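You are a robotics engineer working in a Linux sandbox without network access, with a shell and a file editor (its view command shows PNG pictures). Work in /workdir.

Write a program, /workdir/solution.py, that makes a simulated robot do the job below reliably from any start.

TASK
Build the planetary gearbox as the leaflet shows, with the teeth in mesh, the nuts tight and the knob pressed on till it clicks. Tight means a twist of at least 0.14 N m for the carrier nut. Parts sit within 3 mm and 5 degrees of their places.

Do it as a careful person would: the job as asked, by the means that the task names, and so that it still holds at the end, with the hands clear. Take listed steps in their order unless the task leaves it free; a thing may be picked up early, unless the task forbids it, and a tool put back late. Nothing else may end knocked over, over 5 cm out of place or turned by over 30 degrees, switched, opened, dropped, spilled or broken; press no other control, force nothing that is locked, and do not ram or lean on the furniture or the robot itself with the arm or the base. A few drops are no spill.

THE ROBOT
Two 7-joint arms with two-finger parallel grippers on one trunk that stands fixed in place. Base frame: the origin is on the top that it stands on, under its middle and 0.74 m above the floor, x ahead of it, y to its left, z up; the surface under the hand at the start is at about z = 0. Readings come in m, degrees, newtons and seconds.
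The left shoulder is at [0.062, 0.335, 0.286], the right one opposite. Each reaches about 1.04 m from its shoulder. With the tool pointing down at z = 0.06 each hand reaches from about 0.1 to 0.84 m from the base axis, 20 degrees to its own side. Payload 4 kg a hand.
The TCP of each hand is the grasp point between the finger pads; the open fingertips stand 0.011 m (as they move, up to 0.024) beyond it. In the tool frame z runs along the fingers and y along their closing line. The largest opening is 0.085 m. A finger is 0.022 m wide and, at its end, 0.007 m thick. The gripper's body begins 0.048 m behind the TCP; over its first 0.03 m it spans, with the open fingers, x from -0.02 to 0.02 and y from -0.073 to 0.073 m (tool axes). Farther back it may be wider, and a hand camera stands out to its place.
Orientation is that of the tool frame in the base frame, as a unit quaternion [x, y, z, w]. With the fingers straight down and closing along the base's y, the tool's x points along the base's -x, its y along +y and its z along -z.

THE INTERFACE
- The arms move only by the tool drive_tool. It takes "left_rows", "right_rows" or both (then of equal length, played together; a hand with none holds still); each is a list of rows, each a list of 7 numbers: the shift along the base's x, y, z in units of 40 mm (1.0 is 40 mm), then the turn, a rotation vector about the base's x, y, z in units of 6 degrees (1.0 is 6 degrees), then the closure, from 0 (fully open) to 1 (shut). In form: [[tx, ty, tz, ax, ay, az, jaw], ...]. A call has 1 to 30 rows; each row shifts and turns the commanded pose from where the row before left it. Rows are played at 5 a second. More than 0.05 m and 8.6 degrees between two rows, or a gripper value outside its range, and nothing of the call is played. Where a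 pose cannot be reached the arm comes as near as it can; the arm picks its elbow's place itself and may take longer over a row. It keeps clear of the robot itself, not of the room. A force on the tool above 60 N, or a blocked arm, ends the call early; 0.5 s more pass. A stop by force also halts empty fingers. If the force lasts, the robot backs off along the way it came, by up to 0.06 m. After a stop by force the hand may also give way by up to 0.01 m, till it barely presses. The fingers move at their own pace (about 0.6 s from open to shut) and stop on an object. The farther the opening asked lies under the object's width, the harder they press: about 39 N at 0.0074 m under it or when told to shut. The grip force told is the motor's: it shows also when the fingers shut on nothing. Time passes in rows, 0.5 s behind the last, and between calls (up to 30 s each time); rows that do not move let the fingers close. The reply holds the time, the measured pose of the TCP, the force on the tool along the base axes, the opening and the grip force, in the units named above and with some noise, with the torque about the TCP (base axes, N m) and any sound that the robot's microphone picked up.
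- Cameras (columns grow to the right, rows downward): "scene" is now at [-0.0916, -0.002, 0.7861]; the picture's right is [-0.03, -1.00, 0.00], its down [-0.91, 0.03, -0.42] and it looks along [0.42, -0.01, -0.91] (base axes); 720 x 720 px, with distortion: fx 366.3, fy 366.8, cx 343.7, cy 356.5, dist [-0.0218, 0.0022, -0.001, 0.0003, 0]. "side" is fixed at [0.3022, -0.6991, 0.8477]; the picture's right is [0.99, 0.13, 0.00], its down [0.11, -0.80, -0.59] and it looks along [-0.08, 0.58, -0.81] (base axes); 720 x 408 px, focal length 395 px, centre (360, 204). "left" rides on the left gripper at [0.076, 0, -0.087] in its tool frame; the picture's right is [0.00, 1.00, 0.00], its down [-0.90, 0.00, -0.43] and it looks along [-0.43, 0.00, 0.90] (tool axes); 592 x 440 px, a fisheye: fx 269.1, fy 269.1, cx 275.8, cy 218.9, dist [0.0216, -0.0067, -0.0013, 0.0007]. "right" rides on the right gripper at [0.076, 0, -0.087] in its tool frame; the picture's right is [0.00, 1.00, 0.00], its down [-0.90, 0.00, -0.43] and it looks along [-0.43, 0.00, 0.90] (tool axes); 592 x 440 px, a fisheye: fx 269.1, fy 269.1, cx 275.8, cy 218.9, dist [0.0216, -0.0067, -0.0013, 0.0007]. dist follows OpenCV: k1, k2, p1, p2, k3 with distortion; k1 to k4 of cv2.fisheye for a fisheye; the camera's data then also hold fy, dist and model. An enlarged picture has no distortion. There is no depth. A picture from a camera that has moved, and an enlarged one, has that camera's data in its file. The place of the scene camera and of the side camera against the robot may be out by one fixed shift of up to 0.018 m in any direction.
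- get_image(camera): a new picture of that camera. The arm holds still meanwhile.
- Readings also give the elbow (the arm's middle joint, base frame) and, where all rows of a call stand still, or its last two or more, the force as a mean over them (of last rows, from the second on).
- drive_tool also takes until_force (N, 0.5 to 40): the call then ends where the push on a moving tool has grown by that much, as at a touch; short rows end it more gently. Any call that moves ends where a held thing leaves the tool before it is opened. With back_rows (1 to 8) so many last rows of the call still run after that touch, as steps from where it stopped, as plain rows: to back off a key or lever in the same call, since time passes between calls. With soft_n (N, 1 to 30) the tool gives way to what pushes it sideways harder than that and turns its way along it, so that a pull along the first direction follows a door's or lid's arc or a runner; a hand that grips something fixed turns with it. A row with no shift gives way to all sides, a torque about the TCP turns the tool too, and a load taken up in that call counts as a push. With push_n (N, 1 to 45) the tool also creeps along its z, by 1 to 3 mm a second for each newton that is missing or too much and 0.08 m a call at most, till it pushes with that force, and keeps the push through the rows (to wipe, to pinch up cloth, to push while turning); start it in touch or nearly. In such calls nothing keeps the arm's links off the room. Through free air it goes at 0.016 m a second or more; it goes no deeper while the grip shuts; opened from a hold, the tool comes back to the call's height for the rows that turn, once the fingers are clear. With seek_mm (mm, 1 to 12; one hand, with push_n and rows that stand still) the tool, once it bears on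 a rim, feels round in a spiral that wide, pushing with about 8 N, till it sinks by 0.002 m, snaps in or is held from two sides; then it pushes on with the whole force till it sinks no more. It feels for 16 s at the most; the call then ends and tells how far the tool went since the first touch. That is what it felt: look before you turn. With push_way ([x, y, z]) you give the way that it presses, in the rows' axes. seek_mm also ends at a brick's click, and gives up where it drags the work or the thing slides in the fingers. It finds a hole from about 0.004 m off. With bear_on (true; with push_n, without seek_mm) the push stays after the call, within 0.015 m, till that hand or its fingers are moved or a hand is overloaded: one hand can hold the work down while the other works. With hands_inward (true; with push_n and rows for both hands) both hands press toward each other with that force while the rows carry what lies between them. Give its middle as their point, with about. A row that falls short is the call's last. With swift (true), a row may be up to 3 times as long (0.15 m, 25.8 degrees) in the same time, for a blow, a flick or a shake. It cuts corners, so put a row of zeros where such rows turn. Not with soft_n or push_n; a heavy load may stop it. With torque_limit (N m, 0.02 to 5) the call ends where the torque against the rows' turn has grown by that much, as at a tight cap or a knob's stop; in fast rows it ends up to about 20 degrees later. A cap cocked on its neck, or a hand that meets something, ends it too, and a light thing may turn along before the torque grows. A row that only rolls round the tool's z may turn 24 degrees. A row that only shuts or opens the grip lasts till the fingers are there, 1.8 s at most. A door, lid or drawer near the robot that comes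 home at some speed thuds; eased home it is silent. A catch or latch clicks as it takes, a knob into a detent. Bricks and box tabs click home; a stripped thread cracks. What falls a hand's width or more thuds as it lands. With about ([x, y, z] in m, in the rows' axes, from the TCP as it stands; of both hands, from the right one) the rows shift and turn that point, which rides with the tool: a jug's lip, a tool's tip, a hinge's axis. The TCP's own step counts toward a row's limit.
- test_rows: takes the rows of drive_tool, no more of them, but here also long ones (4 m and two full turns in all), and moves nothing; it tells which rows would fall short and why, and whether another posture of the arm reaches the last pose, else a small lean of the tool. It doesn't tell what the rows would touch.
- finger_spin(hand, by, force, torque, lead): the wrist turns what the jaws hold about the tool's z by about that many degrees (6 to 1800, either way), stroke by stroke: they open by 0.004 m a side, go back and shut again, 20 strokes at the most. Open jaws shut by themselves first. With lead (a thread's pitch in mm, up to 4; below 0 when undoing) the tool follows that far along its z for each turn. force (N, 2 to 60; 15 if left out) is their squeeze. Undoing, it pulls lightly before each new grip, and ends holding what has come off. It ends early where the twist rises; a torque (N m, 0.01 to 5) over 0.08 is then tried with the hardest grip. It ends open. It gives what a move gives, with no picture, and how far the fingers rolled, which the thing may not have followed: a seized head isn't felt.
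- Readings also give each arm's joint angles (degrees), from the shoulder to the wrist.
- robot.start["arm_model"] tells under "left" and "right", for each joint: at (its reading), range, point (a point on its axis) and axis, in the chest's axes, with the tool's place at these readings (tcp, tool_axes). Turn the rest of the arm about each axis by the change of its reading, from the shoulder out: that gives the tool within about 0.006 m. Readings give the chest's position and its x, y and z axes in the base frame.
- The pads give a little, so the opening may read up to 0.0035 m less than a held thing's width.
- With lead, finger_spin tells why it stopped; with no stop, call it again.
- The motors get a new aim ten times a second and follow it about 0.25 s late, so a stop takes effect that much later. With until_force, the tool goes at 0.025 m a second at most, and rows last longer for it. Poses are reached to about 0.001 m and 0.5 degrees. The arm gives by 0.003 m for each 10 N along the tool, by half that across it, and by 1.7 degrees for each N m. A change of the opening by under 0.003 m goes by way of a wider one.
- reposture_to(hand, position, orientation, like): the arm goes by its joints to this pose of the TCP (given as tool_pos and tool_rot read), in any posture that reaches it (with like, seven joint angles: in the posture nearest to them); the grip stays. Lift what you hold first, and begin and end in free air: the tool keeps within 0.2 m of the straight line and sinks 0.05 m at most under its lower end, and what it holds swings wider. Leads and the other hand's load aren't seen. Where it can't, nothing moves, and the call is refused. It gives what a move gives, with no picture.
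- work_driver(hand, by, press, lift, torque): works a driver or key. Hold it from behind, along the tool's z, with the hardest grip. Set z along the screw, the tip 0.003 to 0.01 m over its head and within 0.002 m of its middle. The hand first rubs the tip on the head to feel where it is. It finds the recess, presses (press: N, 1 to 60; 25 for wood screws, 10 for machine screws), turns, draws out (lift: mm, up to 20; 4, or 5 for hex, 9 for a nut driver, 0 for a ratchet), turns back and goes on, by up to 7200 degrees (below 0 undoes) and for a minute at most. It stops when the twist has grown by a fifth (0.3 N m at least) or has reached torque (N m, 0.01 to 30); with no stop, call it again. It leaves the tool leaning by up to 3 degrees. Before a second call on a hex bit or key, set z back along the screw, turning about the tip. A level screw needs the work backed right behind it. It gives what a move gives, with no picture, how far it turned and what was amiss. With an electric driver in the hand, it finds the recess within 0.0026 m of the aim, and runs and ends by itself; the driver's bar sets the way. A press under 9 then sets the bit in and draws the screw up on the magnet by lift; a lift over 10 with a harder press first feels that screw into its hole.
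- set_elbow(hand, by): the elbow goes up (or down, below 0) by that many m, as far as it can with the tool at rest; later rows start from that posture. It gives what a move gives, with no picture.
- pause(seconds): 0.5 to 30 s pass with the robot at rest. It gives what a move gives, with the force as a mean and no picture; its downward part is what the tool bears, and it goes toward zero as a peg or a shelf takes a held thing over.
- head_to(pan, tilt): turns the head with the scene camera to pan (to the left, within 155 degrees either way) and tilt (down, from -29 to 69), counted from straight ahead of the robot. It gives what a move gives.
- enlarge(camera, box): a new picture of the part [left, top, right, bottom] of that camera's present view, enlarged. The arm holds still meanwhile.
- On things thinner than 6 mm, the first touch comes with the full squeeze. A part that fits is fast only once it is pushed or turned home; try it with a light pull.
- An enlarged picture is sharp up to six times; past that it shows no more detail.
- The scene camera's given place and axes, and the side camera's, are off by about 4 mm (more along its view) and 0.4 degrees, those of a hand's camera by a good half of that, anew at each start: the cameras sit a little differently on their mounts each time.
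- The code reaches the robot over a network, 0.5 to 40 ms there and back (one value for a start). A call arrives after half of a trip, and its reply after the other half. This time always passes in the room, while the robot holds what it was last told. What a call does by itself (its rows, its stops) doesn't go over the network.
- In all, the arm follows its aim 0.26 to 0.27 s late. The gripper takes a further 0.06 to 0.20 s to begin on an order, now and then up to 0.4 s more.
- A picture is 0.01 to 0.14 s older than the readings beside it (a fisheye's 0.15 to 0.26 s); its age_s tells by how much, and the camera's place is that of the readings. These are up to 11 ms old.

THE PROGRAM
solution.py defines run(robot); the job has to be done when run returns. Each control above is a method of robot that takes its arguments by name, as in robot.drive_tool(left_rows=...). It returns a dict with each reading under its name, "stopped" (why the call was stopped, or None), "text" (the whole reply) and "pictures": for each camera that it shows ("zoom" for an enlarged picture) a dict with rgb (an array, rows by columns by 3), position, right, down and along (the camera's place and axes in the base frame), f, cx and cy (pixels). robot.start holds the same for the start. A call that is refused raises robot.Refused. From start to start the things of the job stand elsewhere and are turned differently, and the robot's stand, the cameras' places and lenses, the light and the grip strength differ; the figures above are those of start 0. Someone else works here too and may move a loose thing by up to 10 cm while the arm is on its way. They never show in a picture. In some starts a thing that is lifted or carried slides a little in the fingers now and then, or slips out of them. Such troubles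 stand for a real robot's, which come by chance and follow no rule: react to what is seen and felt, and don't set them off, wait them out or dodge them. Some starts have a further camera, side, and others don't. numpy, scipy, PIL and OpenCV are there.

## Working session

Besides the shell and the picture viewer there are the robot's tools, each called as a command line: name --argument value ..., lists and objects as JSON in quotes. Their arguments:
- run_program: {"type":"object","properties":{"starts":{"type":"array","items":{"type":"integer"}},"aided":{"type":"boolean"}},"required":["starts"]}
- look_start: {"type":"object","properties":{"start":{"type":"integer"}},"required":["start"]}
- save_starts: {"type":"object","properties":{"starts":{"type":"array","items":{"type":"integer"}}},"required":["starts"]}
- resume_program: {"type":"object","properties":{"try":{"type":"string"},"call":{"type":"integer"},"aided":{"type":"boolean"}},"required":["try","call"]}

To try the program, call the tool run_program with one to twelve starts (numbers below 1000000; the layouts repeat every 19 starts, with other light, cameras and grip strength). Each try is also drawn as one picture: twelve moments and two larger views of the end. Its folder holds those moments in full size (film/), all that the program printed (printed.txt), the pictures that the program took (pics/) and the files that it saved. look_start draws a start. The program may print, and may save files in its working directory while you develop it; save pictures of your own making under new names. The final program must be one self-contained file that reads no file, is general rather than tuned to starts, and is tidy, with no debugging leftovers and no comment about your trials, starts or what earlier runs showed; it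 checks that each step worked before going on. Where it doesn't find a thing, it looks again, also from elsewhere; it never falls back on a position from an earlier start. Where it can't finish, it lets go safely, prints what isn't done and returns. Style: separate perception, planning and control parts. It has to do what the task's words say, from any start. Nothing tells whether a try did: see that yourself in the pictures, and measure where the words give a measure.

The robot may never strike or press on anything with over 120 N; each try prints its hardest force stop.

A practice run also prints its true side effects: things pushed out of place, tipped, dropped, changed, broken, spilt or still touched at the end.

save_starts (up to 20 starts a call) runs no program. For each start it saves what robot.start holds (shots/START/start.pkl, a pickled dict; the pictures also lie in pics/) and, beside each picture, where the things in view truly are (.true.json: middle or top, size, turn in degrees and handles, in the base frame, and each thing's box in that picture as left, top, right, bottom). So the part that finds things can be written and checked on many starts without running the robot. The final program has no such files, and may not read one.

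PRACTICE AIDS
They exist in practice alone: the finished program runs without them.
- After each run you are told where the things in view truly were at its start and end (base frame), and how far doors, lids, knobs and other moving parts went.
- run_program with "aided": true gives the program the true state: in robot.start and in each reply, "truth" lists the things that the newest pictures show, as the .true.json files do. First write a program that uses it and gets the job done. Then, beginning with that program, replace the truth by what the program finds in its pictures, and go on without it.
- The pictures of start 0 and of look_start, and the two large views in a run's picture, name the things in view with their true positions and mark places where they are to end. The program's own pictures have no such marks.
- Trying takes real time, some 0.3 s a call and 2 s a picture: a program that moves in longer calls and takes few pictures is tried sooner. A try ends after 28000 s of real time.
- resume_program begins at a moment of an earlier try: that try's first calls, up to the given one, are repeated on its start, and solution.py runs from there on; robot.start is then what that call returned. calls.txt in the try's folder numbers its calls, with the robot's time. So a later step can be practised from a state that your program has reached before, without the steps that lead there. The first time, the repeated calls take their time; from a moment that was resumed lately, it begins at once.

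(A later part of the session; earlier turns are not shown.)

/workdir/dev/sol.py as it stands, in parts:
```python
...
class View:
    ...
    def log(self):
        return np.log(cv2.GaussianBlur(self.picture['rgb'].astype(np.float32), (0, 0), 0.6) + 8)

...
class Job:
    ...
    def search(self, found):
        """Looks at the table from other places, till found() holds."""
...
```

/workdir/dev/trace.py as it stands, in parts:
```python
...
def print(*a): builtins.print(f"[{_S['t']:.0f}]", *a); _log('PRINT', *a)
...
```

```bash
cd /workdir
cat > dev/ctx.sh <<'E'
#!/bin/bash
# ctx.sh run start pattern before after
grep -v -E 'SCENE =|get_image|enlarge' /workdir/runs/$1_start$2/log.txt | sed -E 's/ n[0-9]+ d\[0.0, 0.0, 0.0\] r0(.0)? //; s/until_force/uf/; s/, / /g' | grep -E -B${4:-8} -A${5:-1} "$3" | cut -c1-${6:-190}
E
chmod +x dev/ctx.sh; dev/ctx.sh 025 42 'PRINT.*(needs another|did not close on the (bearing|planet))' 8 0 | head -60
```

```text
== DONE bearing on pin 1
== bearing on pin 2 t192.4
  SCENE bas(291,-102) rac(290,-303) bea(290,-391) bea(290,-347) bea(290,-215) sun(378,158) pla(185,316) pla(442,18) pla(446,261) car(433,-238) kno(493,-414) nut(270,-473) nut(318,-483) nut(1
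  #121 t196.1 drive_ l p[327.0 -103.1 110.9] w33.7 F[0.06 0.02 0.34] 
 hover bearing left f300 t0 s1 c1.0 at [290.0 -215.0 12.0]
  #122 t199.3 repost l p[289.3 -215.3 110.8] w34.0 F[-0.8 -0.9 1.0] q[67 48 0 69 0 62 -7]
  FIT bearing span 0.014 guess [290.0 -215.0 12.0] -> ([-5.21 -11.77 -0.01] 'yaw' 0.0 'lean' [-0.0 -0.0 0.0]) 0.99 0.1s
    TRUE [-5.0 -12.0] z [0.0 7.0] tilt 0 yaw -90.0
PRINT Trying again: the bearing needs another grasp
--
== DONE bearing on pin 2
== bearing on pin 3 t234.0
  SCENE bas(292,-102) rac(290,-303) bea(290,-391) bea(290,-347) sun(378,158) pla(185,316) pla(442,18) pla(446,261) car(433,-238) kno(493,-414) nut(270,-473) nut(318,-483) nut(133,-310)?
  #152 t237.6 drive_ l p[275.5 -69.9 111.3] w33.8 F[-0.13 -0.27 -0.11] 
 hover bearing left f285 t0 s1 c1.5 at [290.0 -347.0 12.0]
  #153 t242.1 repost l p[289.9 -347.5 110.5] w33.8 F[0.0 -0.2 -0.6] q[71 73 -1 15 1 92 4]
  FIT bearing span 0.014 guess [290.0 -347.0 12.0] -> ([-5.24 -11.55 0.01] 'yaw' 0.0 'lean' [0.0 0.0 0.0]) 0.98 0.1s
    TRUE [-5.0 -12.0] z [0.0 7.0] tilt 0 yaw -90.0
PRINT Trying again: the bearing needs another grasp
--
  #159 t250.1 repost l p[288.8 -387.6 114.1] w33.8 F[-0.5 0.2 1.4] q[71 61 -2 43 1 61 2]
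  FIT bearing span 0.014 guess [290.0 -391.0 12.0] -> ([-5.16 -11.69 -0.03] 'yaw' 0.0 'lean' [-0.0 -0.0 0.0]) 0.95 0.1s
    TRUE [-5.0 -12.0] z [0.0 7.0] tilt 0 yaw -90.0
  #162 t252.7 drive_ l n4 d[-5.3 -12.1 -22.9] r0.0  p[283.1 -399.6 90.3] w33.8 F[-0.4 -1.8 0.3] 
  #163 t255.8 drive_ l n13 d[0.0 0.0 -50.0] r0.0 {'uf': 8} p[284.0 -399.5 41.2] w33.8 F[1.3 0.5 -0.5] 
  #164 t257.3 drive_ l p[282.7 -401.0 44.9] w5.9 F[-1.11 0.06 3.07] 
  #165 t259.3 drive_ l p[282.8 -400.8 44.8] w33.7 F[-0.07 0.09 0.09] 
  #166 t261.6 drive_ l n9 d[0.0 0.0 67.1] r0.0  p[283.2 -399.3 107.2] w33.7 F[-0.9 -0.5 -0.3] 
PRINT Trying again: the fingers did not close on the bearing
--
  #237 t368.5 repost l p[446.3 261.1 123.3] w40.0 F[-0.8 0.0 -0.8] q[11 26 1 112 0 42 6]
  FIT planet span 0.022 guess [445.9 260.8 0.0] -> ([-2.59 -3.55 0.07] 'yaw' -0.0 'lean' [0.0 0.0 0.0]) 0.62 0.1s
    TRUE [-1.9 -3.8] z [0.0 22.0] tilt 0 yaw 18.0
  #240 t371.0 drive_ l n4 d[-2.5 -3.6 -35.1] r-0.0  p[443.1 257.0 87.8] w40.0 F[-0.2 -0.2 0.2] 
  #241 t374.1 drive_ l n13 d[0.0 0.0 -50.0] r0.0 {'uf': 8} p[443.2 257.0 39.0] w40.0 F[0.8 0.2 0.2] 
  #242 t375.7 drive_ l p[443.2 257.0 38.9] w12.3 F[0.0 0.07 0.13] 
  #243 t377.2 drive_ l p[443.2 257.0 38.9] w40.0 F[-0.13 0.06 -0.06] 
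  #244 t379.5 drive_ l n9 d[0.0 0.0 69.3] r0.0  p[442.8 257.1 108.2] w40.0 F[0.3 -0.1 -0.1] 
PRINT Trying again: the fingers did not close on the planet gear
```

```bash
cd /workdir; dev/ctx.sh 025 42 'PRINT.*(did not close on the (bearing|planet))' 0 7 250 | head -20; echo; dev/ctx.sh 025 42 'PRINT.*(slipped)' 5 5 250 | head -50
```

```text
PRINT Trying again: the fingers did not close on the bearing
== bearing on pin 3 t261.6
  SCENE bas(292,-102) rac(290,-303) bea(285,-403) bea(285,-359) sun(378,158) pla(185,316) pla(442,18) pla(446,261) car(433,-238) kno(493,-414) nut(270,-473) nut(318,-483) nut(133,-310)? car(415,-249)?
  #169 t266.2 drive_ l p[283.2 -399.4 107.2] w33.7 F[0.09 0.02 0.15] 
 hover bearing left f255 t15 s1 c1.7 at [285.0 -403.0 12.0]
  #170 t268.8 repost l p[285.7 -399.1 113.8] w33.7 F[-0.5 -0.1 0.2] q[69 66 -1 31 -8 70 38]
  FIT bearing span 0.014 guess [284.8 -402.7 12.0] -> ([4.96 -0.9 -0.05] 'yaw' -0.0 'lean' [-0.0 0.0 0.0]) 0.96 0.1s
    TRUE [5.2 -1.3] z [0.0 7.0] tilt 0 yaw -79.0
--
PRINT Trying again: the fingers did not close on the planet gear
== planet gear on pin 1 t379.5
  SCENE bas(292,-102) rac(290,-303) bea(285,-359) pla(185,316) pla(442,18) pla(443,257)? car(433,-238) kno(493,-414) nut(270,-473) nut(318,-483) nut(133,-310)? nut(433,-125)? pla(385,245)
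  #247 t382.8 drive_ l p[442.7 257.2 108.0] w40.0 F[-0.11 0.0 -0.21] 
 hover planet gear left f315 t0 s1 c1.0 at [442.0 18.0 0.0]
  #248 t384.8 repost l p[442.4 17.6 122.9] w40.0 F[-0.7 -0.5 0.3] q[39 36 0 92 0 52 6]
  FIT planet span 0.022 guess [442.4 17.6 0.0] -> ([-3.29 -3.69 0.07] 'yaw' 0.0 'lean' [0.0 0.0 0.0]) 0.66 0.1s
    TRUE [-3.4 -4.6] z [0.0 22.0] tilt 0 yaw -174.0

  #313 t484.2 drive_ r p[181.4 313.5 38.8] w28.0 F[0.14 -0.05 -0.12] 
  #314 t485.9 drive_ r n6 d[0.0 0.0 15.0] r0.0  p[181.4 313.7 53.9] w28.0 F[-0.8 -0.2 0.3] 
  #315 t488.2 drive_ r n9 d[0.0 0.0 70.0] r0.0  p[181.7 313.6 124.3] w28.0 F[0.2 0.4 -0.7] 
 hover planet gear right f778 t0 s1 c1.4 at [273.0 -132.0 16.0]
  #316 t491.5 repost r p[311.0 15.7 132.5] w11.9 F[-0.9 0.2 0.1] q[52 28 -2 105 1 46 -1] heard: thud stopped (right hand): the held thing left the tool; the commanded pose is now the measured one
PRINT Trying again: the planet gear slipped out of the fingers
== planet gear on pin 3 t491.5
  SCENE bas(292,-102) rac(290,-303) bea(285,-359) car(433,-238) kno(493,-414) nut(270,-473) nut(318,-483) nut(133,-310)? nut(433,-125)?? pla(299,214)
  #319 t495.8 drive_ r p[311.2 17.4 132.6] w40.0 F[-0.01 -0.33 0.04] 
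 hover planet gear right f420 t0 s1 c1.0 at [299.0 214.0 0.0]
  #320 t498.2 repost r p[299.1 213.4 122.7] w40.0 F[0.3 0.2 -0.6] q[66 48 0 68 0 64 -6]
--
  #399 t627.8 drive_ r p[316.7 -484.6 30.5] w20.0 F[0.23 0.08 0.01] 
  #400 t629.5 drive_ r n6 d[0.0 0.0 15.0] r0.0  p[316.2 -485.0 45.7] w20.0 F[-0.9 0.4 -1.0] 
  #401 t631.9 drive_ r n9 d[0.0 0.0 70.0] r0.0  p[315.6 -485.0 116.0] w20.0 F[0.7 -0.4 -0.3] 
 hover nut right f358 t0 s-1 c1.2 at [328.0 -103.0 52.0]
  #402 t634.2 repost r p[380.7 -332.4 115.4] w2.7 F[-1.0 0.4 -0.3] q[-1 20 -1 125 0 35 -18] stopped (right hand): the held thing left the tool; the commanded pose is now the measured one
PRINT Trying again: the nut slipped out of the fingers
== nut on pin 1 t634.2
  SCENE bas(292,-101) rac(290,-303) bea(285,-359) kno(493,-414) nut(270,-473) nut(133,-310)? nut(340,-453) nut(443,-373)
  #405 t637.9 drive_ r p[380.3 -334.8 115.5] w31.8 F[-0.33 0.22 0.19] 
 hover nut right f360 t0 s1 c1.0 at [443.0 -373.0 0.0]
  #406 t639.9 repost r p[442.8 -372.5 115.9] w31.8 F[0.2 -0.5 -0.9] q[-6 26 0 114 0 40 6]
--
  #430 t670.7 drive_ r p[334.5 -454.6 31.1] w14.7 F[0.15 -0.19 -0.09] 
  #431 t672.5 drive_ r n6 d[0.0 0.0 15.0] r0.0  p[334.2 -455.0 46.0] w14.7 F[-0.3 -0.1 0.1] 
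  #432 t674.8 drive_ r n9 d[0.0 0.0 70.0] r0.0  p[334.3 -454.4 116.2] w14.7 F[0.6 -0.6 -0.8] 
 hover nut right f538 t0 s1 c1.9 at [328.0 -103.0 52.0]
  #433 t681.2 repost r p[328.0 -102.6 115.6] w14.0 F[-0.1 -0.5 -0.1] q[38 22 -2 120 2 38 136]
PRINT Trying again: the nut slipped out of the fingers
== nut on pin 1 t681.2
  SCENE bas(292,-101) rac(290,-303) bea(285,-359) kno(493,-414) nut(270,-473) nut(133,-310)? nut(390,-530)?
  #436 t684.8 drive_ r p[328.1 -102.7 115.7] w31.5 F[0.21 0.02 0.05] 
 hover nut right f330 t-15 s1 c1.5 at [270.0 -473.0 0.0]
  #437 t692.3 repost r p[273.3 -474.5 115.3] w31.5 F[-0.6 0.1 -0.6] q[-33 22 0 123 1 49 3]
```

```bash
cd /workdir; dev/ctx.sh 025 42 'PRINT.*(nut is not where|did not close on the nut|askew|does not go)' 7 2 200 | head -50; grep -h -E 'TRUE' runs/025_start*/log.txt | grep -v 'tilt 0 ' | cut -c1-100 | head -30
```

```text
  SCENE bas(292,-101) rac(290,-303) bea(285,-359) kno(493,-414) nut(270,-473) nut(133,-310)? nut(340,-453) nut(443,-373)
  #405 t637.9 drive_ r p[380.3 -334.8 115.5] w31.8 F[-0.33 0.22 0.19] 
 hover nut right f360 t0 s1 c1.0 at [443.0 -373.0 0.0]
  #406 t639.9 repost r p[442.8 -372.5 115.9] w31.8 F[0.2 -0.5 -0.9] q[-6 26 0 114 0 40 6]
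  FIT nut span 0.022 guess [442.5 -372.5 0.0] -> None 0.01 0.1s
    TRUE [-105.5 -84.5] z [-4.0 24.0] tilt 90 yaw 166.0
  SCENE bas(292,-101) rac(290,-303) bea(285,-359) kno(493,-414) nut(270,-473) nut(133,-310)? nut(340,-453) nut(385,-410)? nut(385,-335)?
PRINT Trying again: the nut is not where it was
== nut on pin 1 t642.0
  SCENE bas(292,-101) rac(290,-303) bea(285,-359) kno(493,-414) nut(270,-473) nut(133,-310)? nut(340,-453) nut(385,-410)?? nut(385,-335)??
--
  FIT nut span 0.022 guess [340.0 -452.5 0.0] -> ([4.66 -4.81 0.0] 'yaw' 0.0 'lean' [0.0 0.0 0.0]) 0.44 0.2s
    TRUE [-3.0 -4.5] z [-4.0 24.0] tilt 90 yaw 166.0
  #417 t650.0 drive_ r n4 d[4.9 -5.6 -35.5] r-0.0  p[344.8 -458.2 79.7] w31.8 F[-0.7 -0.1 0.2] 
  #418 t653.1 drive_ r n13 d[0.0 0.0 -50.0] r0.0 {'uf': 8} p[344.2 -458.5 30.9] w31.8 F[1.0 0.2 -0.2] 
  #419 t654.7 drive_ r p[344.3 -458.5 30.8] w14.0 F[-0.06 -0.1 0.15] 
  #420 t656.0 drive_ r p[344.3 -458.5 30.8] w31.6 F[0.1 0.1 -0.04] 
  #421 t658.5 drive_ r n10 d[0.0 0.0 77.7] r0.0  p[345.0 -457.9 109.3] w31.6 F[0.5 -1.0 -0.1] 
PRINT Trying again: the fingers did not close on the nut
== nut on pin 1 t658.5
  SCENE bas(292,-101) rac(290,-303) bea(285,-359) kno(493,-414) nut(270,-473) nut(133,-310)? nut(345,-457) nut(390,-530)?
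--
 hover nut left f320 t0 s1 c1.0 at [370.0 50.0 0.0]
  #507 t1014.7 repost l p[369.9 50.0 115.5] w20.2 F[0.1 -0.6 -0.3] q[42 29 0 108 0 43 -2]
  #508 t1016.6 drive_ l n7 d[0.1 -0.0 -65.0] r0.0  p[369.6 50.6 50.8] w20.2 F[0.4 0.1 0.5] 
  #509 t1020.4 drive_ l n18 d[0.0 0.0 -26.0] r0.0 {'uf': 3} p[370.4 50.1 31.0] w20.2 F[-0.6 0.2 1.4]  stopped in row 16 (left hand): the force on the tool changed by as much as was asked; the commande
  #510 t1021.7 drive_ l p[370.4 50.1 30.9] w25.9 F[0.12 0.11 0.19] 
  #511 t1023.1 drive_ l p[370.4 50.1 30.9] w31.5 F[0.04 0.01 -0.25] 
  #512 t1025.6 drive_ l n10 d[0.0 0.0 77.4] r0.0  p[369.8 50.1 108.6] w31.5 F[-0.3 0.0 0.2] 
PRINT Trying again: the nut sits askew in the fingers
== nut on pin 2 t1025.6
  SCENE bas(293,-101) rac(290,-303) bea(285,-359) kno(493,-414) nut(133,-310)? nut(390,-530)?? nut(370,50)
--
  FIT nut span 0.022 guess [370.0 50.0 0.0] -> ([0.11 0.4 -0.01] 'yaw' -0.0 'lean' [-0.0 -0.0 0.0]) 0.47 0.1s
    TRUE [-0.0 1.0] z [0.0 14.0] tilt 180 yaw 162.0
  #519 t1032.7 drive_ l n4 d[0.4 0.2 -35.1] r-0.0  p[370.1 50.2 80.2] w31.5 F[0.1 -0.3 0.1] 
  #520 t1035.8 drive_ l n13 d[0.0 0.0 -50.0] r0.0 {'uf': 8} p[370.5 49.9 30.9] w31.5 F[0.1 -0.3 -0.1] 
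  #521 t1037.1 drive_ l p[371.2 49.7 34.1] w13.9 F[0.08 0.17 4.4] 
  #522 t1039.1 drive_ l p[371.1 49.8 34.1] w31.4 F[-0.07 0.06 -0.02] 
  #523 t1041.6 drive_ l n10 d[0.0 0.0 77.8] r0.0  p[369.9 50.7 109.2] w31.8 F[-0.1 0.3 -0.6] 
PRINT Trying again: the fingers did not close on the nut
== nut on pin 2 t1041.6
  SCENE bas(293,-101) rac(290,-303) bea(285,-359) kno(493,-414) nut(133,-310)? nut(370,50) nut(445,80)?
--
  #556 t1099.0 drive_ l n24 d[-0.1 0.2 0.0] r0.0  p[273.9 -66.6 90.0] w20.0 F[-0.9 0.6 3.4] 
  #557 t1100.1 drive_ l n4 d[0.0 0.0 -6.2] r0.0 {'uf': 4} p[273.9 -66.6 90.0] w20.0 F[0.1 0.1 0.3]  stopped in row 3 (left hand): the force on the tool changed by as much as was asked; the commanded p
  #558 t1101.0 drive_ l n2 d[0.0 0.0 -2.0] r0.0  p[274.0 -66.6 89.9] w20.0 F[-0.7 1.5 4.8] 
  #559 t1102.3 drive_ l p[274.0 -66.7 89.9] w20.0 F[-0.44 0.8 4.53] 
  #560 t1107.7 drive_ l n24 d[-0.1 0.2 0.0] r0.0  p[273.7 -65.7 90.0] w20.0 F[-1.0 0.5 5.3] 
  #561 t1108.8 drive_ l n4 d[0.0 0.0 -6.2] r0.0 {'uf': 4} p[273.8 -65.7 90.0] w20.0 F[-0.6 0.4 0.2]  stopped in row 3 (left hand): the force on the tool changed by as much as was asked; the commanded 
    TRUE [0.4, -0.8] z [0.0, 7.0] tilt 1 yaw -67.0
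    TRUE [-0.7, 0.7] z [-0.8, 22.2] tilt 1 yaw -78.0
    TRUE [-0.3, 0.8] z [0.5, 7.5] tilt 1 yaw -67.0
    TRUE [0.4, -0.2] z [0.3, 8.3] tilt 1 yaw -155.0
    TRUE [-0.3, -0.3] z [-0.1, 6.9] tilt 1 yaw -83.0
    TRUE [-105.5, -84.5] z [-4.0, 24.0] tilt 90 yaw 166.0
    TRUE [-3.0, -4.5] z [-4.0, 24.0] tilt 90 yaw 166.0
    TRUE [-8.7, 3.3] z [-4.0, 24.0] tilt 90 yaw 150.0
    TRUE [-4.5, -5.0] z [0.0, 14.0] tilt 180 yaw -158.0
    TRUE [-0.1, 1.1] z [-0.8, 14.2] tilt 179 yaw 139.0
    TRUE [-0.0, 1.0] z [0.0, 14.0] tilt 180 yaw 162.0
    TRUE [-0.1, 0.6] z [0.0, 14.0] tilt 180 yaw 160.0
    TRUE [-0.7, 0.5] z [-0.1, 13.9] tilt 179 yaw 113.0
    TRUE [-0.3, 1.2] z [-0.3, 15.7] tilt 174 yaw 113.0
    TRUE [0.3, -0.5] z [0.0, 14.0] tilt 180 yaw 110.0
    TRUE [0.2, -0.5] z [0.0, 14.0] tilt 180 yaw -103.0
    TRUE [0.2, 0.5] z [0.0, 14.0] tilt 180 yaw -121.0
    TRUE [-0.0, -0.0] z [0.0, 14.0] tilt 180 yaw 43.0
    TRUE [0.3, -0.8] z [0.0, 14.0] tilt 180 yaw -169.0
    TRUE [-0.2, -0.8] z [-2.1, 5.9] tilt 1 yaw -123.0
    TRUE [-0.1, -0.3] z [-1.5, 20.5] tilt 1 yaw -98.0
    TRUE [-0.2, -0.0] z [-2.0, 13.0] tilt 1 yaw 127.0
    TRUE [0.7, -0.9] z [-1.5, 6.5] tilt 1 yaw -110.0
    TRUE [-0.2, -0.7] z [-1.3, 16.7] tilt 1 yaw 35.0
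    TRUE [0.5, 0.4] z [-0.7, 7.3] tilt 1 yaw -135.0
    TRUE [0.3, 0.3] z [-0.5, 6.5] tilt 1 yaw -30.0
    TRUE [0.5, -0.2] z [-1.4, 21.6] tilt 1 yaw -148.0
    TRUE [0.1, 0.6] z [-0.0, 14.0] tilt 1 yaw 92.0
    TRUE [0.2, -0.1] z [-0.4, 6.6] tilt 1 yaw -164.0
    TRUE [-0.1, 1.0] z [-0.4, 22.6] tilt 1 yaw -85.0
```

```bash
cd /workdir; grep -E 'finger|FIT nut span 0.003|PRINT|^==' runs/025_start42/log.txt | sed -n '/t1025/,$p' | sed -E "s/ n1 d\[0.0, 0.0, 0.0\] r0 //; s/, / /g; s/\{'by': 900 'torque': 0.23\}//" | cut -c1-330 | head -42; echo; grep -E 'finger|FIT nut span 0.003|PRINT|^==' runs/025_start51/log.txt | sed -n '/nut on pin 1/,$p' | sed -E "s/ n1 d\[0.0, 0.0, 0.0\] r0 //; s/, / /g; s/\{'by': 900 'torque': 0.23\}//" | cut -c1-330 | head -28
```

```text
== nut on pin 2 t1025.6
PRINT Trying again: the fingers did not close on the nut
== nut on pin 2 t1041.6
PRINT Trying again: the nut does not go onto its seat
== nut on pin 2 t1110.2
  FIT nut span 0.003 guess [275.7 -69.5 46.0] -> ([0.25 -0.78 -0.03] 'yaw' -0.0 'lean' [-0.0 -0.0 0.0]) 0.61 0.2s
  #580 t1189.1 finger l p[275.5 -69.3 75.5] w30.7 F[0.05 0.06 0.1] q[28 51 -56 102 50 56 137] fingers rolled: 900.0 strokes: 6
  #581 t1259.5 finger l p[276.4 -69.2 75.6] w30.7 F[0.11 -0.02 0.06] q[27 51 -57 103 52 55 136] fingers rolled: 900.0 strokes: 6
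  #582 t1329.4 finger l p[275.3 -68.7 76.2] w30.7 F[0.21 -0.36 0.13] q[26 51 -58 103 52 55 135] fingers rolled: 900.0 strokes: 6
  #583 t1399.3 finger l p[276.9 -69.1 76.7] w29.9 F[0.14 -0.02 0.03] q[25 51 -58 104 53 54 136] fingers rolled: 900.0 strokes: 6
  #584 t1462.2 finger l p[276.8 -68.2 78.3] w30.2 F[0.02 -0.31 0.02] q[23 54 -64 104 57 58 164] fingers rolled: 750.0 strokes: 5
  #585 t1524.7 finger l p[277.3 -67.9 78.2] w29.5 F[-0.46 -0.22 0.15] q[22 55 -65 104 58 59 164] fingers rolled: 720.0 strokes: 5
  #586 t1554.9 finger l p[276.1 -68.7 80.6] w13.6 F[0.05 -0.08 1.34] q[45 37 -22 104 17 40 17] fingers rolled: 180.0 strokes: 2 stopped: the grip shut on nothing
PRINT Trying again: the fingers could not turn: the grip shut on nothing
== nut on pin 2 t1554.9
  FIT nut span 0.003 guess [275.8 -69.5 46.0] -> ([0.27 -0.8 -0.03] 'yaw' -0.0 'lean' [-0.0 -0.0 0.0]) 0.47 0.2s
  #597 t1627.0 finger l p[275.9 -69.0 75.3] w30.2 F[0.27 0.03 0.06] q[28 51 -56 102 50 56 138] fingers rolled: 900.0 strokes: 6
  #598 t1696.9 finger l p[275.9 -68.2 76.7] w30.6 F[0.04 0.01 0.19] q[27 52 -58 101 50 58 138] fingers rolled: 900.0 strokes: 6
  #599 t1767.0 finger l p[276.4 -69.7 77.4] w30.6 F[0.01 0.13 0.02] q[28 52 -57 101 51 58 137] fingers rolled: 900.0 strokes: 6
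  #600 t1802.7 finger l p[276.2 -70.1 80.1] w13.8 F[-0.2 -1.28 1.03] q[48 38 -19 102 17 43 15] fingers rolled: 210.0 strokes: 2 stopped: the grip shut on nothing
PRINT Trying again: the fingers could not turn: the grip shut on nothing
== nut on pin 2 t1802.7
  FIT nut span 0.003 guess [275.8 -69.5 46.0] -> ([-1.26 0.25 -0.02] 'yaw' -0.0 'lean' [-0.0 -0.0 0.0]) 0.42 0.1s
  #611 t1880.6 finger l p[276.2 -69.1 81.3] w26.0 F[-0.04 -0.22 0.03] q[28 50 -56 102 50 56 138] fingers rolled: 900.0 strokes: 6
  #612 t1942.6 finger l p[276.6 -69.9 81.1] w22.1 F[-0.24 -0.2 0.09] q[25 54 -63 102 56 61 163] fingers rolled: 750.0 strokes: 5
  #613 t2012.5 finger l p[276.7 -68.1 80.8] w22.1 F[-0.33 -0.04 0.23] q[24 55 -64 102 56 61 163] fingers rolled: 900.0 strokes: 6
  #614 t2073.7 finger l p[277.1 -70.1 80.8] w22.1 F[-0.09 0.32 0.32] q[24 55 -64 101 56 62 163] fingers rolled: 720.0 strokes: 5
  #615 t2135.3 finger l p[278.1 -68.3 80.7] w21.8 F[-0.16 -0.07 0.02] q[24 55 -64 102 55 61 164] fingers rolled: 720.0 strokes: 5
  #616 t2198.2 finger l p[278.2 -68.5 81.3] w21.8 F[-0.13 -0.09 0.24] q[23 55 -65 102 56 61 164] fingers rolled: 720.0 strokes: 5
  #617 t2263.4 finger l p[278.9 -68.2 81.4] w22.0 F[-0.09 -0.28 -0.18] q[23 56 -65 101 56 62 169] fingers rolled: 541.0 strokes: 5
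  #618 t2329.3 finger l p[278.0 -69.3 81.2] w22.0 F[-0.09 -0.18 0.13] q[24 55 -64 101 55 61 160] fingers rolled: 710.0 strokes: 5
PRINT Trying again: the nut on pin 2 does not come tight
== nut on pin 2 t2329.3
  FIT nut span 0.003 guess [277.0 -69.0 46.0] -> ([-0.1 -0.5 -0.02] 'yaw' 0.0 'lean' [-0.0 -0.0 0.0]) 0.53 0.1s
  #628 t2408.1 finger l p[277.8 -69.0 76.3] w30.2 F[-0.02 -0.14 0.13] q[28 51 -56 102 50 56 138] fingers rolled: 900.0 strokes: 6
  #629 t2478.3 finger l p[277.5 -68.6 76.7] w30.2 F[0.2 0.08 0.17] q[27 51 -57 102 52 56 137] fingers rolled: 900.0 strokes: 6
  #630 t2548.6 finger l p[276.3 -68.9 80.4] w30.2 F[-0.08 0.13 0.0] q[26 51 -58 103 52 56 137] fingers rolled: 900.0 strokes: 6
  #631 t2618.5 finger l p[276.2 -68.9 80.6] w22.0 F[-0.22 -0.23 0.01] q[26 51 -58 103 52 56 137] fingers rolled: 900.0 strokes: 6
  #632 t2689.0 finger l p[276.3 -68.2 82.4] w22.2 F[0.16 -0.07 0.07] q[26 50 -58 104 52 55 137] fingers rolled: 900.0 strokes: 6
  #633 t2750.8 finger l p[276.0 -68.9 82.6] w20.3 F[-0.14 0.08 -0.06] q[23 54 -64 104 57 60 163] fingers rolled: 750.0 strokes: 5
  #634 t2812.8 finger l p[276.3 -67.6 80.5] w20.0 F[0.01 -0.15 -0.03] q[23 55 -65 104 58 59 171] fingers rolled: 541.0 strokes: 5
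  #635 t2887.4 finger l p[276.7 -67.3 81.5] w22.0 F[0.03 -0.18 0.08] q[23 54 -64 104 57 58 163] fingers rolled: 890.0 strokes: 6

== nut on pin 1 t585.5
  FIT nut span 0.003 guess [203.0 69.2 46.0] -> ([-2.69 -0.68 0.09] 'yaw' -0.0 'lean' [-0.0 0.0 0.0]) 0.55 0.1s
  FIT nut span 0.003 guess [203.0 69.2 46.0] -> ([0.54 -0.01 5.97] 'yaw' -0.0 'lean' [0.0 -0.0 0.0]) 0.67 0.2s
  #389 t694.1 finger r p[202.5 68.3 79.5] w30.9 F[0.03 -0.11 0.01] q[96 37 39 111 -34 43 -167] fingers rolled: 860.0 strokes: 6
  #390 t764.4 finger r p[201.8 68.4 78.3] w30.0 F[-0.08 0.18 -0.03] q[98 38 40 111 -34 43 -167] fingers rolled: 900.0 strokes: 6
  #391 t815.6 finger r p[201.6 68.5 77.4] w30.0 F[0.07 0.01 0.16] q[78 33 10 111 -8 36 -82] fingers rolled: 418.0 strokes: 5 stopped: it turns too hard or the strokes slip at about 0.22 N m
  #392 t879.1 finger r p[201.3 68.5 77.9] w30.7 F[0.04 -0.03 -0.12] q[77 33 9 111 -8 35 -79] fingers rolled: 538.0 strokes: 6
  #393 t925.2 finger r p[200.9 68.5 79.9] w30.1 F[-0.19 0.0 -0.09] q[72 32 2 111 -1 35 -60] fingers rolled: 323.0 strokes: 5 stopped: it turns too hard or the strokes slip at about 0.22 N m
  #394 t979.0 finger r p[200.6 67.9 84.1] w0.1 F[-0.09 -0.07 1.09] q[79 32 12 112 -10 36 -85] fingers rolled: 434.0 strokes: 4 stopped: the grip shut on nothing
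PRINT Trying again: the fingers could not turn: the grip shut on nothing
== nut on pin 1 t979.0
  FIT nut span 0.003 guess [201.9 69.9 46.0] -> ([0.17 -0.13 -0.02] 'yaw' 0.0 'lean' [0.0 -0.0 0.0]) 0.62 0.1s
  #405 t1046.2 finger r p[201.9 69.1 77.9] w31.1 F[-0.06 0.08 0.02] q[66 34 -5 109 4 37 -42] fingers rolled: 326.0 strokes: 7 stopped: it turns too hard or the strokes slip at about 0.22 N m
  #406 t1110.6 finger r p[201.9 68.8 78.7] w30.1 F[-0.26 -0.02 0.04] q[83 34 18 110 -17 38 -106] fingers rolled: 625.0 strokes: 6
  #407 t1169.4 finger r p[202.1 69.0 78.6] w30.7 F[0.07 -0.07 0.13] q[53 36 -25 109 23 39 11] fingers rolled: 387.0 strokes: 6
  #408 t1200.5 finger r p[201.9 68.8 78.8] w29.8 F[-0.06 0.06 0.04] q[66 33 -6 109 5 37 -41] fingers rolled: 237.0 strokes: 4 stopped: the twist at the wrist rose to the torque asked for
  #409 t1231.6 finger r p[202.2 69.0 78.6] w31.0 F[0.19 0.07 -0.05] q[69 33 -1 110 0 37 -55] fingers rolled: 167.0 strokes: 4 stopped: the twist at the wrist rose to the torque asked for
  FIT nut span 0.003 guess [201.8 70.1 46.0] -> ([0.02 -0.17 -0.01] 'yaw' 0.0 'lean' [-0.0 -0.0 0.0]) 0.54 0.2s
== DONE nut on pin 1
== nut on pin 2 t1236.5
  FIT nut span 0.003 guess [260.9 48.7 46.0] -> ([1.45 -1.75 0.07] 'yaw' 0.0 'lean' [-0.0 -0.0 0.0]) 0.65 0.1s
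  FIT nut span 0.003 guess [260.9 48.7 46.0] -> ([-0.59 0.74 6.02] 'yaw' -0.0 'lean' [-0.0 -0.0 0.0]) 0.93 0.1s
  #444 t1337.3 finger r p[260.7 48.2 80.6] w30.8 F[0.18 -0.02 0.16] q[78 35 23 109 -21 41 -91] fingers rolled: 900.0 strokes: 6
  #445 t1397.1 finger r p[260.4 48.4 79.2] w30.8 F[0.13 -0.18 0.03] q[91 39 44 110 -38 46 -166] fingers rolled: 810.0 strokes: 6
  #446 t1448.8 finger r p[260.4 47.6 78.6] w30.8 F[0.16 0.21 0.2] q[75 34 20 110 -18 38 -100] fingers rolled: 444.0 strokes: 5 stopped: it turns too hard or the strokes slip at about 0.21 N m
  #447 t1477.0 finger r p[260.0 47.5 78.9] w30.1 F[-0.22 0.3 -0.03] q[61 33 0 109 0 37 -46] fingers rolled: 97.0 strokes: 4 stopped: it turns too hard or the strokes slip at about 0.22 N m
  FIT nut span 0.003 guess [261.1 48.6 46.0] -> ([-0.31 0.31 0.05] 'yaw' 0.0 'lean' [-0.0 -0.0 0.0]) 0.91 0.1s
== DONE nut on pin 2
```

```bash
cd /workdir; cat > dev/spins.py <<'E'
import re,sys,glob
for f in sorted(glob.glob(sys.argv[1]+'/log.txt')):
    out=[]
    for l in open(f):
        if l.startswith('== nut'): out.append('\n   |')
        if ' finger ' in l:
            z=re.search(r'p\[.*?, .*?, (.*?)\]',l)[1]; r=re.search(r'rolled: (-?\d+)',l); s=re.search(r'strokes: (\d+)',l)
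            e='T' if 'rose to' in l else (re.search(r'about (\d\.\d+)',l) or [0,'?' if 'stopped' in l else ''])[1]
            out.append(f"{r and r[1]}/{s and s[1]}@{z[:4]}{':'+e if e else ''}")
    print(f.split('/')[-2][-7:],' '.join(out).replace('\n   |',' ||')[:420])
E
python3 dev/spins.py 'runs/025_*' | grep -v start42; grep -h -o 'finger_force[^,]*' runs/025_start51/calls.txt | head -3; head -c 600 runs/025_start51/calls.txt
```

```text
start38  || 890/6@79.3 900/6@78.3 423/6@77.0:T 59/2@76.8:T  || 900/6@79.3 810/6@77.5 469/5@76.2:T 38/2@76.6:T  || 900/6@78.4 900/6@77.5 380/5@76.7:T 194/5@77.6:0.21
start39  || 900/6@77.4 900/6@76.6 376/4@75.3:T 1/2@75.3:T  || 900/6@78.8 900/6@77.3 351/4@76.5:T 12/2@76.5:T  || 900/6@79.6 900/6@77.9 331/4@77.9:T 1/2@77.8:T
start43  || 900/6@78.6 790/5@76.8 466/6@76.0:T 2/2@75.9:T  || 900/6@78.2 900/6@76.6 371/5@75.9:T 1/2@75.9:T  || 860/6@80.2 900/6@78.0 398/5@77.6:T 1/2@77.5:T
start44  || 900/6@79.0 900/6@77.4 360/4@76.5:T 1/2@76.5:T  || 900/6@80.0 900/6@79.1 351/4@77.9:T 2/2@77.4:T  || 860/6@79.6 900/6@78.1 485/5@77.3:T 518/6@77.5:T
start45  || 900/6@79.7 800/5@78.1 489/6@76.0:T 1/2@75.8:T  || 900/6@78.1 900/6@76.3 381/5@76.3:T 1/2@76.4:T  || 900/6@79.0 900/6@77.5 382/5@78.5:T 1/2@78.4:T
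start47  || 850/6@79.4 900/6@78.5 423/5@77.7:T 1/2@77.6:T  || 900/6@78.9 900/6@78.6 371/4@77.8:T 1/2@77.7:T  || 890/6@78.5 900/6@77.7 372/5@76.9:T 1/2@76.7:T
start48 
start51  || 860/6@79.5 900/6@78.3 418/5@77.4:0.22 538/6@77.9 323/5@79.9:0.22 434/4@84.1:?  || 326/7@77.9:0.22 625/6@78.7 387/6@78.6 237/4@78.8:T 167/4@78.6:T  || 900/6@80.6 810/6@79.2 444/5@78.6:0.21 97/4@78.9:0.22  || 900/6@78.3 890/6@77.0 392/5@77.2:T 163/4@78.6:0.21
start52  || 900/6@79.2 900/6@77.2 365/4@76.6:T 2/2@76.7:T  || 900/6@80.1 900/6@78.8 382/7@77.7:T 0/2@77.7:T  || 900/6@79.1 900/6@78.4 375/5@78.8:T 2/2@78.7:T
start54 
start55  || 900/6@80.6 820/6@79.3 450/6@78.3:T 1/2@78.3:T  ||  || 900/6@78.5 820/6@76.9 450/6@75.3:T 1/2@75.3:T  || 900/6@78.4 900/6@75.8 351/4@74.4:T 12/2@73.9:T
1 1.1 s pause
2 1.1 s get_image
3 9.8 s reposture_to
4 18.0 s reposture_to
5 19.0 s pause
6 19.0 s get_image
7 20.6 s pause
8 20.6 s get_image
9 22.1 s pause
10 22.1 s get_image
11 25.6 s pause
12 25.6 s get_image
13 27.5 s pause
14 27.5 s get_image
15 32.3 s reposture_to
16 35.6 s reposture_to
17 36.6 s pause
18 36.7 s enlarge
19 42.4 s reposture_to
20 43.5 s pause
21 43.5 s enlarge
22 49.3 s reposture_to
23 50.4 s pause
24 50.4 s enlarge
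25 52.7 s drive_tool
26 58.7 s reposture_to
27 59.7 s pause
28 59.7 s enlarge
29 61.3 s drive_tool
30 64.7 s drive_tool
31 65.8 s drive_tool
32 68.2 s drive
```

```bash
cd /workdir; for s in 54 55 48 39; do echo "--- $s"; dev/ctx.sh 025 $s 'PRINT.*(slipped)' 3 0 175 | grep -v PRINT; done
```

```text
--- 54
  #379 t587.3 drive_ r n2 d[0.0 0.0 -2.0] r0.0  p[159.4 26.3 64.1] w28.1 F[2.0 -1.1 4.8] 
  #380 t588.7 drive_ r p[159.4 26.3 64.0] w28.1 F[1.86 -1.25 4.52] 
  #381 t593.9 drive_ r n24 d[0.4 -0.2 0.0] r-0.0  p[159.7 25.9 62.3] w12.2 F[0.0 0.1 1.4]  stopped in row 24 (right hand): the held thing left the tool; the commanded pose is 
--- 55
  #55 t97.7 drive_ r p[324.1 -176.6 38.4] w22.0 F[0.12 -0.02 -0.01] 
  #56 t99.4 drive_ r n6 d[0.0 0.0 15.0] r0.0  p[324.5 -176.7 55.1] w22.0 F[-0.5 0.0 0.0] 
  #57 t100.8 drive_ r n8 d[0.0 0.0 58.0] r0.0  p[324.4 -176.1 71.6] w6.6 F[-0.4 -0.2 -0.3]  stopped in row 5 (right hand): the held thing left the tool; the commanded pose is 
--
  #295 t468.6 drive_ r p[397.4 -10.9 21.2] w59.7 F[0.03 -0.06 0.22] 
  #296 t470.4 drive_ r n6 d[0.0 0.0 15.0] r0.0  p[397.5 -10.6 36.5] w59.7 F[0.5 0.7 0.6] 
  #297 t473.1 drive_ r n9 d[0.0 0.0 70.0] r0.0  p[398.2 -10.4 106.1] w44.2 F[0.4 1.4 0.5]  stopped in row 9 (right hand): the held thing left the tool; the commanded pose is n
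--- 48
  #159 t266.3 drive_ r n8 d[0.0 0.0 58.0] r0.0  p[286.1 -94.8 112.3] w21.4 F[0.3 0.3 -0.4] 
 hover bearing right f129 t0 s-1 c1.4 at [259.0 170.0 28.0]
  #160 t269.1 repost r p[260.6 164.8 110.5] w5.4 F[0.4 0.2 1.0] q[67 42 -2 84 1 55 59] stopped (right hand): the held thing left the tool; the commanded pose is now the measur
--
    TRUE [0.4 -0.1] z [-4.7 20.3] tilt 2 yaw -101.0
  #511 t837.9 drive_ r n3 d[0.1 -0.4 -16.3] r0.0  p[269.1 107.7 106.2] w27.9 F[0.4 0.1 0.1] 
  #512 t840.9 drive_ r n25 d[0.0 0.0 -49.5] r0.0 {'uf': 4} p[269.9 107.3 84.7] w12.2 F[-0.1 0.4 -0.4]  stopped in row 13 (right hand): the held thing left the tool; the comman
--- 39
  #500 t1308.3 drive_ r n13 d[0.0 0.0 -50.0] r0.0 {'uf': 8} p[92.9 63.6 36.5] w44.6 F[0.8 0.1 0.2] 
  #501 t1309.8 drive_ r p[94.1 63.8 36.7] w31.1 F[-0.13 0.08 0.64] 
  #502 t1311.2 drive_ r n6 d[0.0 0.0 15.0] r0.0  p[94.2 63.9 44.1] w15.7 F[0.8 -0.1 -0.3]  stopped in row 5 (right hand): the held thing left the tool; the commanded pose is n
```

```bash
cd /workdir; dev/ctx.sh 025 54 '^== planet gear on pin 2' 0 200 170 | sed -n '/#2[0-9][0-9]/,$p' | grep -v -E 'BASE|SCENE' | sed -n '8,62p' | sed -E 's/stopped in row.*/STOP/; s/drive_ //; s/ r-?0.0 //'
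```

```text
  #279 t429.4 r p[274.3 225.0 40.0] w28.0 F[-0.01 -0.2 0.15] 
  #280 t431.2 r n6 d[0.0 0.0 15.0] p[274.2 224.8 53.4] w28.0 F[-0.1 0.1 -0.2] 
  #281 t433.5 r n9 d[0.0 0.0 70.0] p[273.9 225.7 124.8] w28.0 F[-0.5 -0.7 -0.5] 
 hover planet gear right f124 t0 s-1 c2.1 at [158.0 26.0 16.0]
  #282 t436.5 repost r p[158.4 26.2 123.3] w28.0 F[-0.5 -0.1 0.4] q[72 24 -3 116 2 41 48]
  FIT planet span 0.005 guess [158.3 26.9 84.8] -> ([-0.14 0.04 -0.87] 'yaw' -0.0 'lean' [0.1 0.1 -0.0]) 0.84 0.1s
    TRUE [0.7 -0.9] z [-1.8 21.2] tilt 0 yaw -118.0
  #287 t440.1 r n3 d[0.8 0.3 -18.9] p[159.9 26.0 104.4] w28.0 F[-0.8 0.1 -0.4] 
  #288 t444.5 r n25 d[0.0 0.0 -49.5]{'uf': 4} p[159.5 26.5 69.3] w28.0 F[-0.4 -0.7 0.0]  STOP
  #289 t445.5 r n2 d[0.0 0.0 -2.0] p[159.5 26.6 69.2] w28.0 F[-0.7 -0.7 1.9] 
  #290 t446.8 r p[159.5 26.7 69.2] w28.0 F[-0.04 -0.39 2.41] 
  #291 t452.3 r n24 d[-0.0 -0.1 0.0] p[159.3 26.8 68.3] w28.0 F[0.2 -0.2 0.8] 
  #292 t453.4 r n7 d[0.0 0.0 -12.4]{'uf': 4} p[159.3 26.8 68.1] w28.0 F[0.2 -0.9 0.2]  STOP
  #293 t454.4 r n2 d[0.0 0.0 -2.0] p[159.6 26.8 65.7] w28.0 F[1.0 -0.7 0.8] 
  #294 t455.7 r p[159.6 26.8 65.7] w28.0 F[0.36 -0.11 0.57] 
  #295 t461.1 r n24 d[0.1 -0.0 0.0] p[159.1 26.7 65.9] w28.0 F[2.3 -0.1 -0.4] 
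  #296 t462.2 r n6 d[0.0 0.0 -11.2]{'uf': 4} p[159.0 26.7 64.7] w28.0 F[2.9 -0.8 -0.4]  STOP
  #297 t463.1 r n2 d[0.0 0.0 -2.0] p[159.1 26.7 64.2] w28.0 F[3.1 -0.7 3.4] 
  #298 t464.5 r p[159.0 26.9 64.0] w28.0 F[2.83 -0.93 2.92] 
  #299 t469.9 r n24 d[0.6 -0.2 0.0] p[159.5 26.5 63.6] w28.0 F[1.2 -0.4 1.1] 
  #300 t470.9 r n4 d[0.0 0.0 -7.8]{'uf': 4} p[159.6 26.5 61.8] w28.0 F[-0.1 -0.7 0.8]  STOP
  #301 t471.9 r n2 d[0.0 0.0 -2.0] p[159.4 26.7 61.8] w28.0 F[1.9 -1.9 2.8] 
  #302 t473.2 r p[159.4 26.8 61.7] w28.0 F[1.42 -2.1 3.15] 
  #303 t478.6 r n24 d[0.3 -0.4 0.0] p[159.7 26.4 61.6] w28.0 F[0.7 -1.2 5.6] 
  #304 t479.8 r n3 d[0.0 0.0 -4.9]{'uf': 4} p[159.7 26.3 61.7] w28.0 F[0.6 1.3 1.3]  STOP
  #305 t480.7 r n2 d[0.0 0.0 -2.0] p[159.9 26.3 61.5] w28.0 F[-1.9 -0.3 4.6] 
  #306 t482.1 r p[159.9 26.3 61.5] w28.0 F[-1.66 -0.07 5.44] 
  #307 t487.4 r n24 d[-0.3 -0.0 0.0] p[159.7 26.1 59.1] w28.0 F[0.9 0.6 0.7] 
  #308 t488.5 r n3 d[0.0 0.0 -4.8]{'uf': 4} p[160.0 26.1 58.0] w28.0 F[0.0 1.4 -2.5]  STOP
  #309 t489.5 r n2 d[0.0 0.0 -2.0] p[160.0 26.2 57.9] w28.0 F[0.5 -1.0 1.7] 
  #310 t490.8 r p[160.0 26.2 57.5] w28.0 F[-0.08 0.15 1.26] 
  #311 t491.8 r n2 d[-0.0 0.0 0.0] p[160.0 26.2 57.5] w28.0 F[-0.02 0.37 1.19] 
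  #312 t492.5 r n1 d[0.0 0.0 -1.1]{'uf': 4} p[159.8 26.1 57.2] w28.0 F[0.5 2.3 2.3] 
  #313 t493.9 r p[159.9 26.0 56.1] w32.8 F[0.27 0.73 0.37] 
 hover planet gear right f124 t0 s-1 c2.1 at [159.0 27.0 16.0]
  #314 t495.9 r n7 d[0.0 0.0 53.7] p[160.4 26.0 109.9] w32.8 F[-0.7 -0.2 0.0] 
  #315 t497.0 repost r p[158.8 27.4 123.6] w32.8 F[-0.4 0.0 0.3] q[73 24 -2 116 1 41 49]
  FIT planet span 0.003 guess [158.9 27.1 15.0] -> ([0.95 -1.01 0.08] 'yaw' -0.0 'lean' [-0.0 -0.0 0.0]) 0.45 0.1s
    TRUE [1.1 -1.1] z [1.0 23.0] tilt 0 yaw -116.0
  FIT planet span 0.003 guess [158.9 27.1 15.0] -> ([0.11 0.47 4.09] 'yaw' -0.0 'lean' [-0.0 -0.0 0.0]) 0.57 0.1s
    TRUE [1.1 -1.1] z [1.0 23.0] tilt 0 yaw -116.0
PRINT Trying again: the planet gear on pin 2 does not sit right
== planet gear on pin 2 t499.2
  #322 t502.7 r p[158.7 27.2 123.3] w39.6 F[0.05 -0.17 0.05] 
 hover planet gear right f120 t0 s1 c2.2 at [159.0 27.0 18.0]
  #323 t503.7 repost r p[158.8 27.2 123.1] w39.6 F[-0.3 0.7 0.1] q[73 24 -1 116 0 41 46]
  FIT planet span 0.022 guess [159.2 27.3 18.3] -> ([0.01 -0.2 0.09] 'yaw' 0.0 'lean' [-0.0 -0.0 0.0]) 0.59 0.1s
    TRUE [0.8 -1.3] z [-2.3 19.7] tilt 0 yaw -116.0
  #326 t506.1 r n3 d[0.4 -0.7 -16.6] p[160.3 26.7 106.1] w39.6 F[-0.4 0.2 0.0] 
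  #327 t509.2 r n13 d[0.0 0.0 -50.0]{'uf': 8} p[159.0 26.6 58.0] w39.6 F[0.2 0.2 0.7] 
  #328 t510.8 r p[159.2 26.6 57.9] w28.0 F[0.26 -0.19 -0.14] 
  #329 t512.5 r n6 d[0.0 0.0 15.0] p[158.9 26.8 72.7] w28.0 F[-1.9 -0.6 -1.2] 
  #330 t514.5 r n7 d[0.0 0.0 51.7] p[159.7 25.5 125.0] w28.0 F[-0.1 -0.8 -0.1] 
 hover planet gear right f124 t0 s-1 c2.0 at [159.0 27.0 16.0]
  #331 t515.5 repost r p[158.9 27.1 123.1] w28.0 F[-0.2 -0.3 -0.9] q[71 24 -4 116 2 41 48]
```

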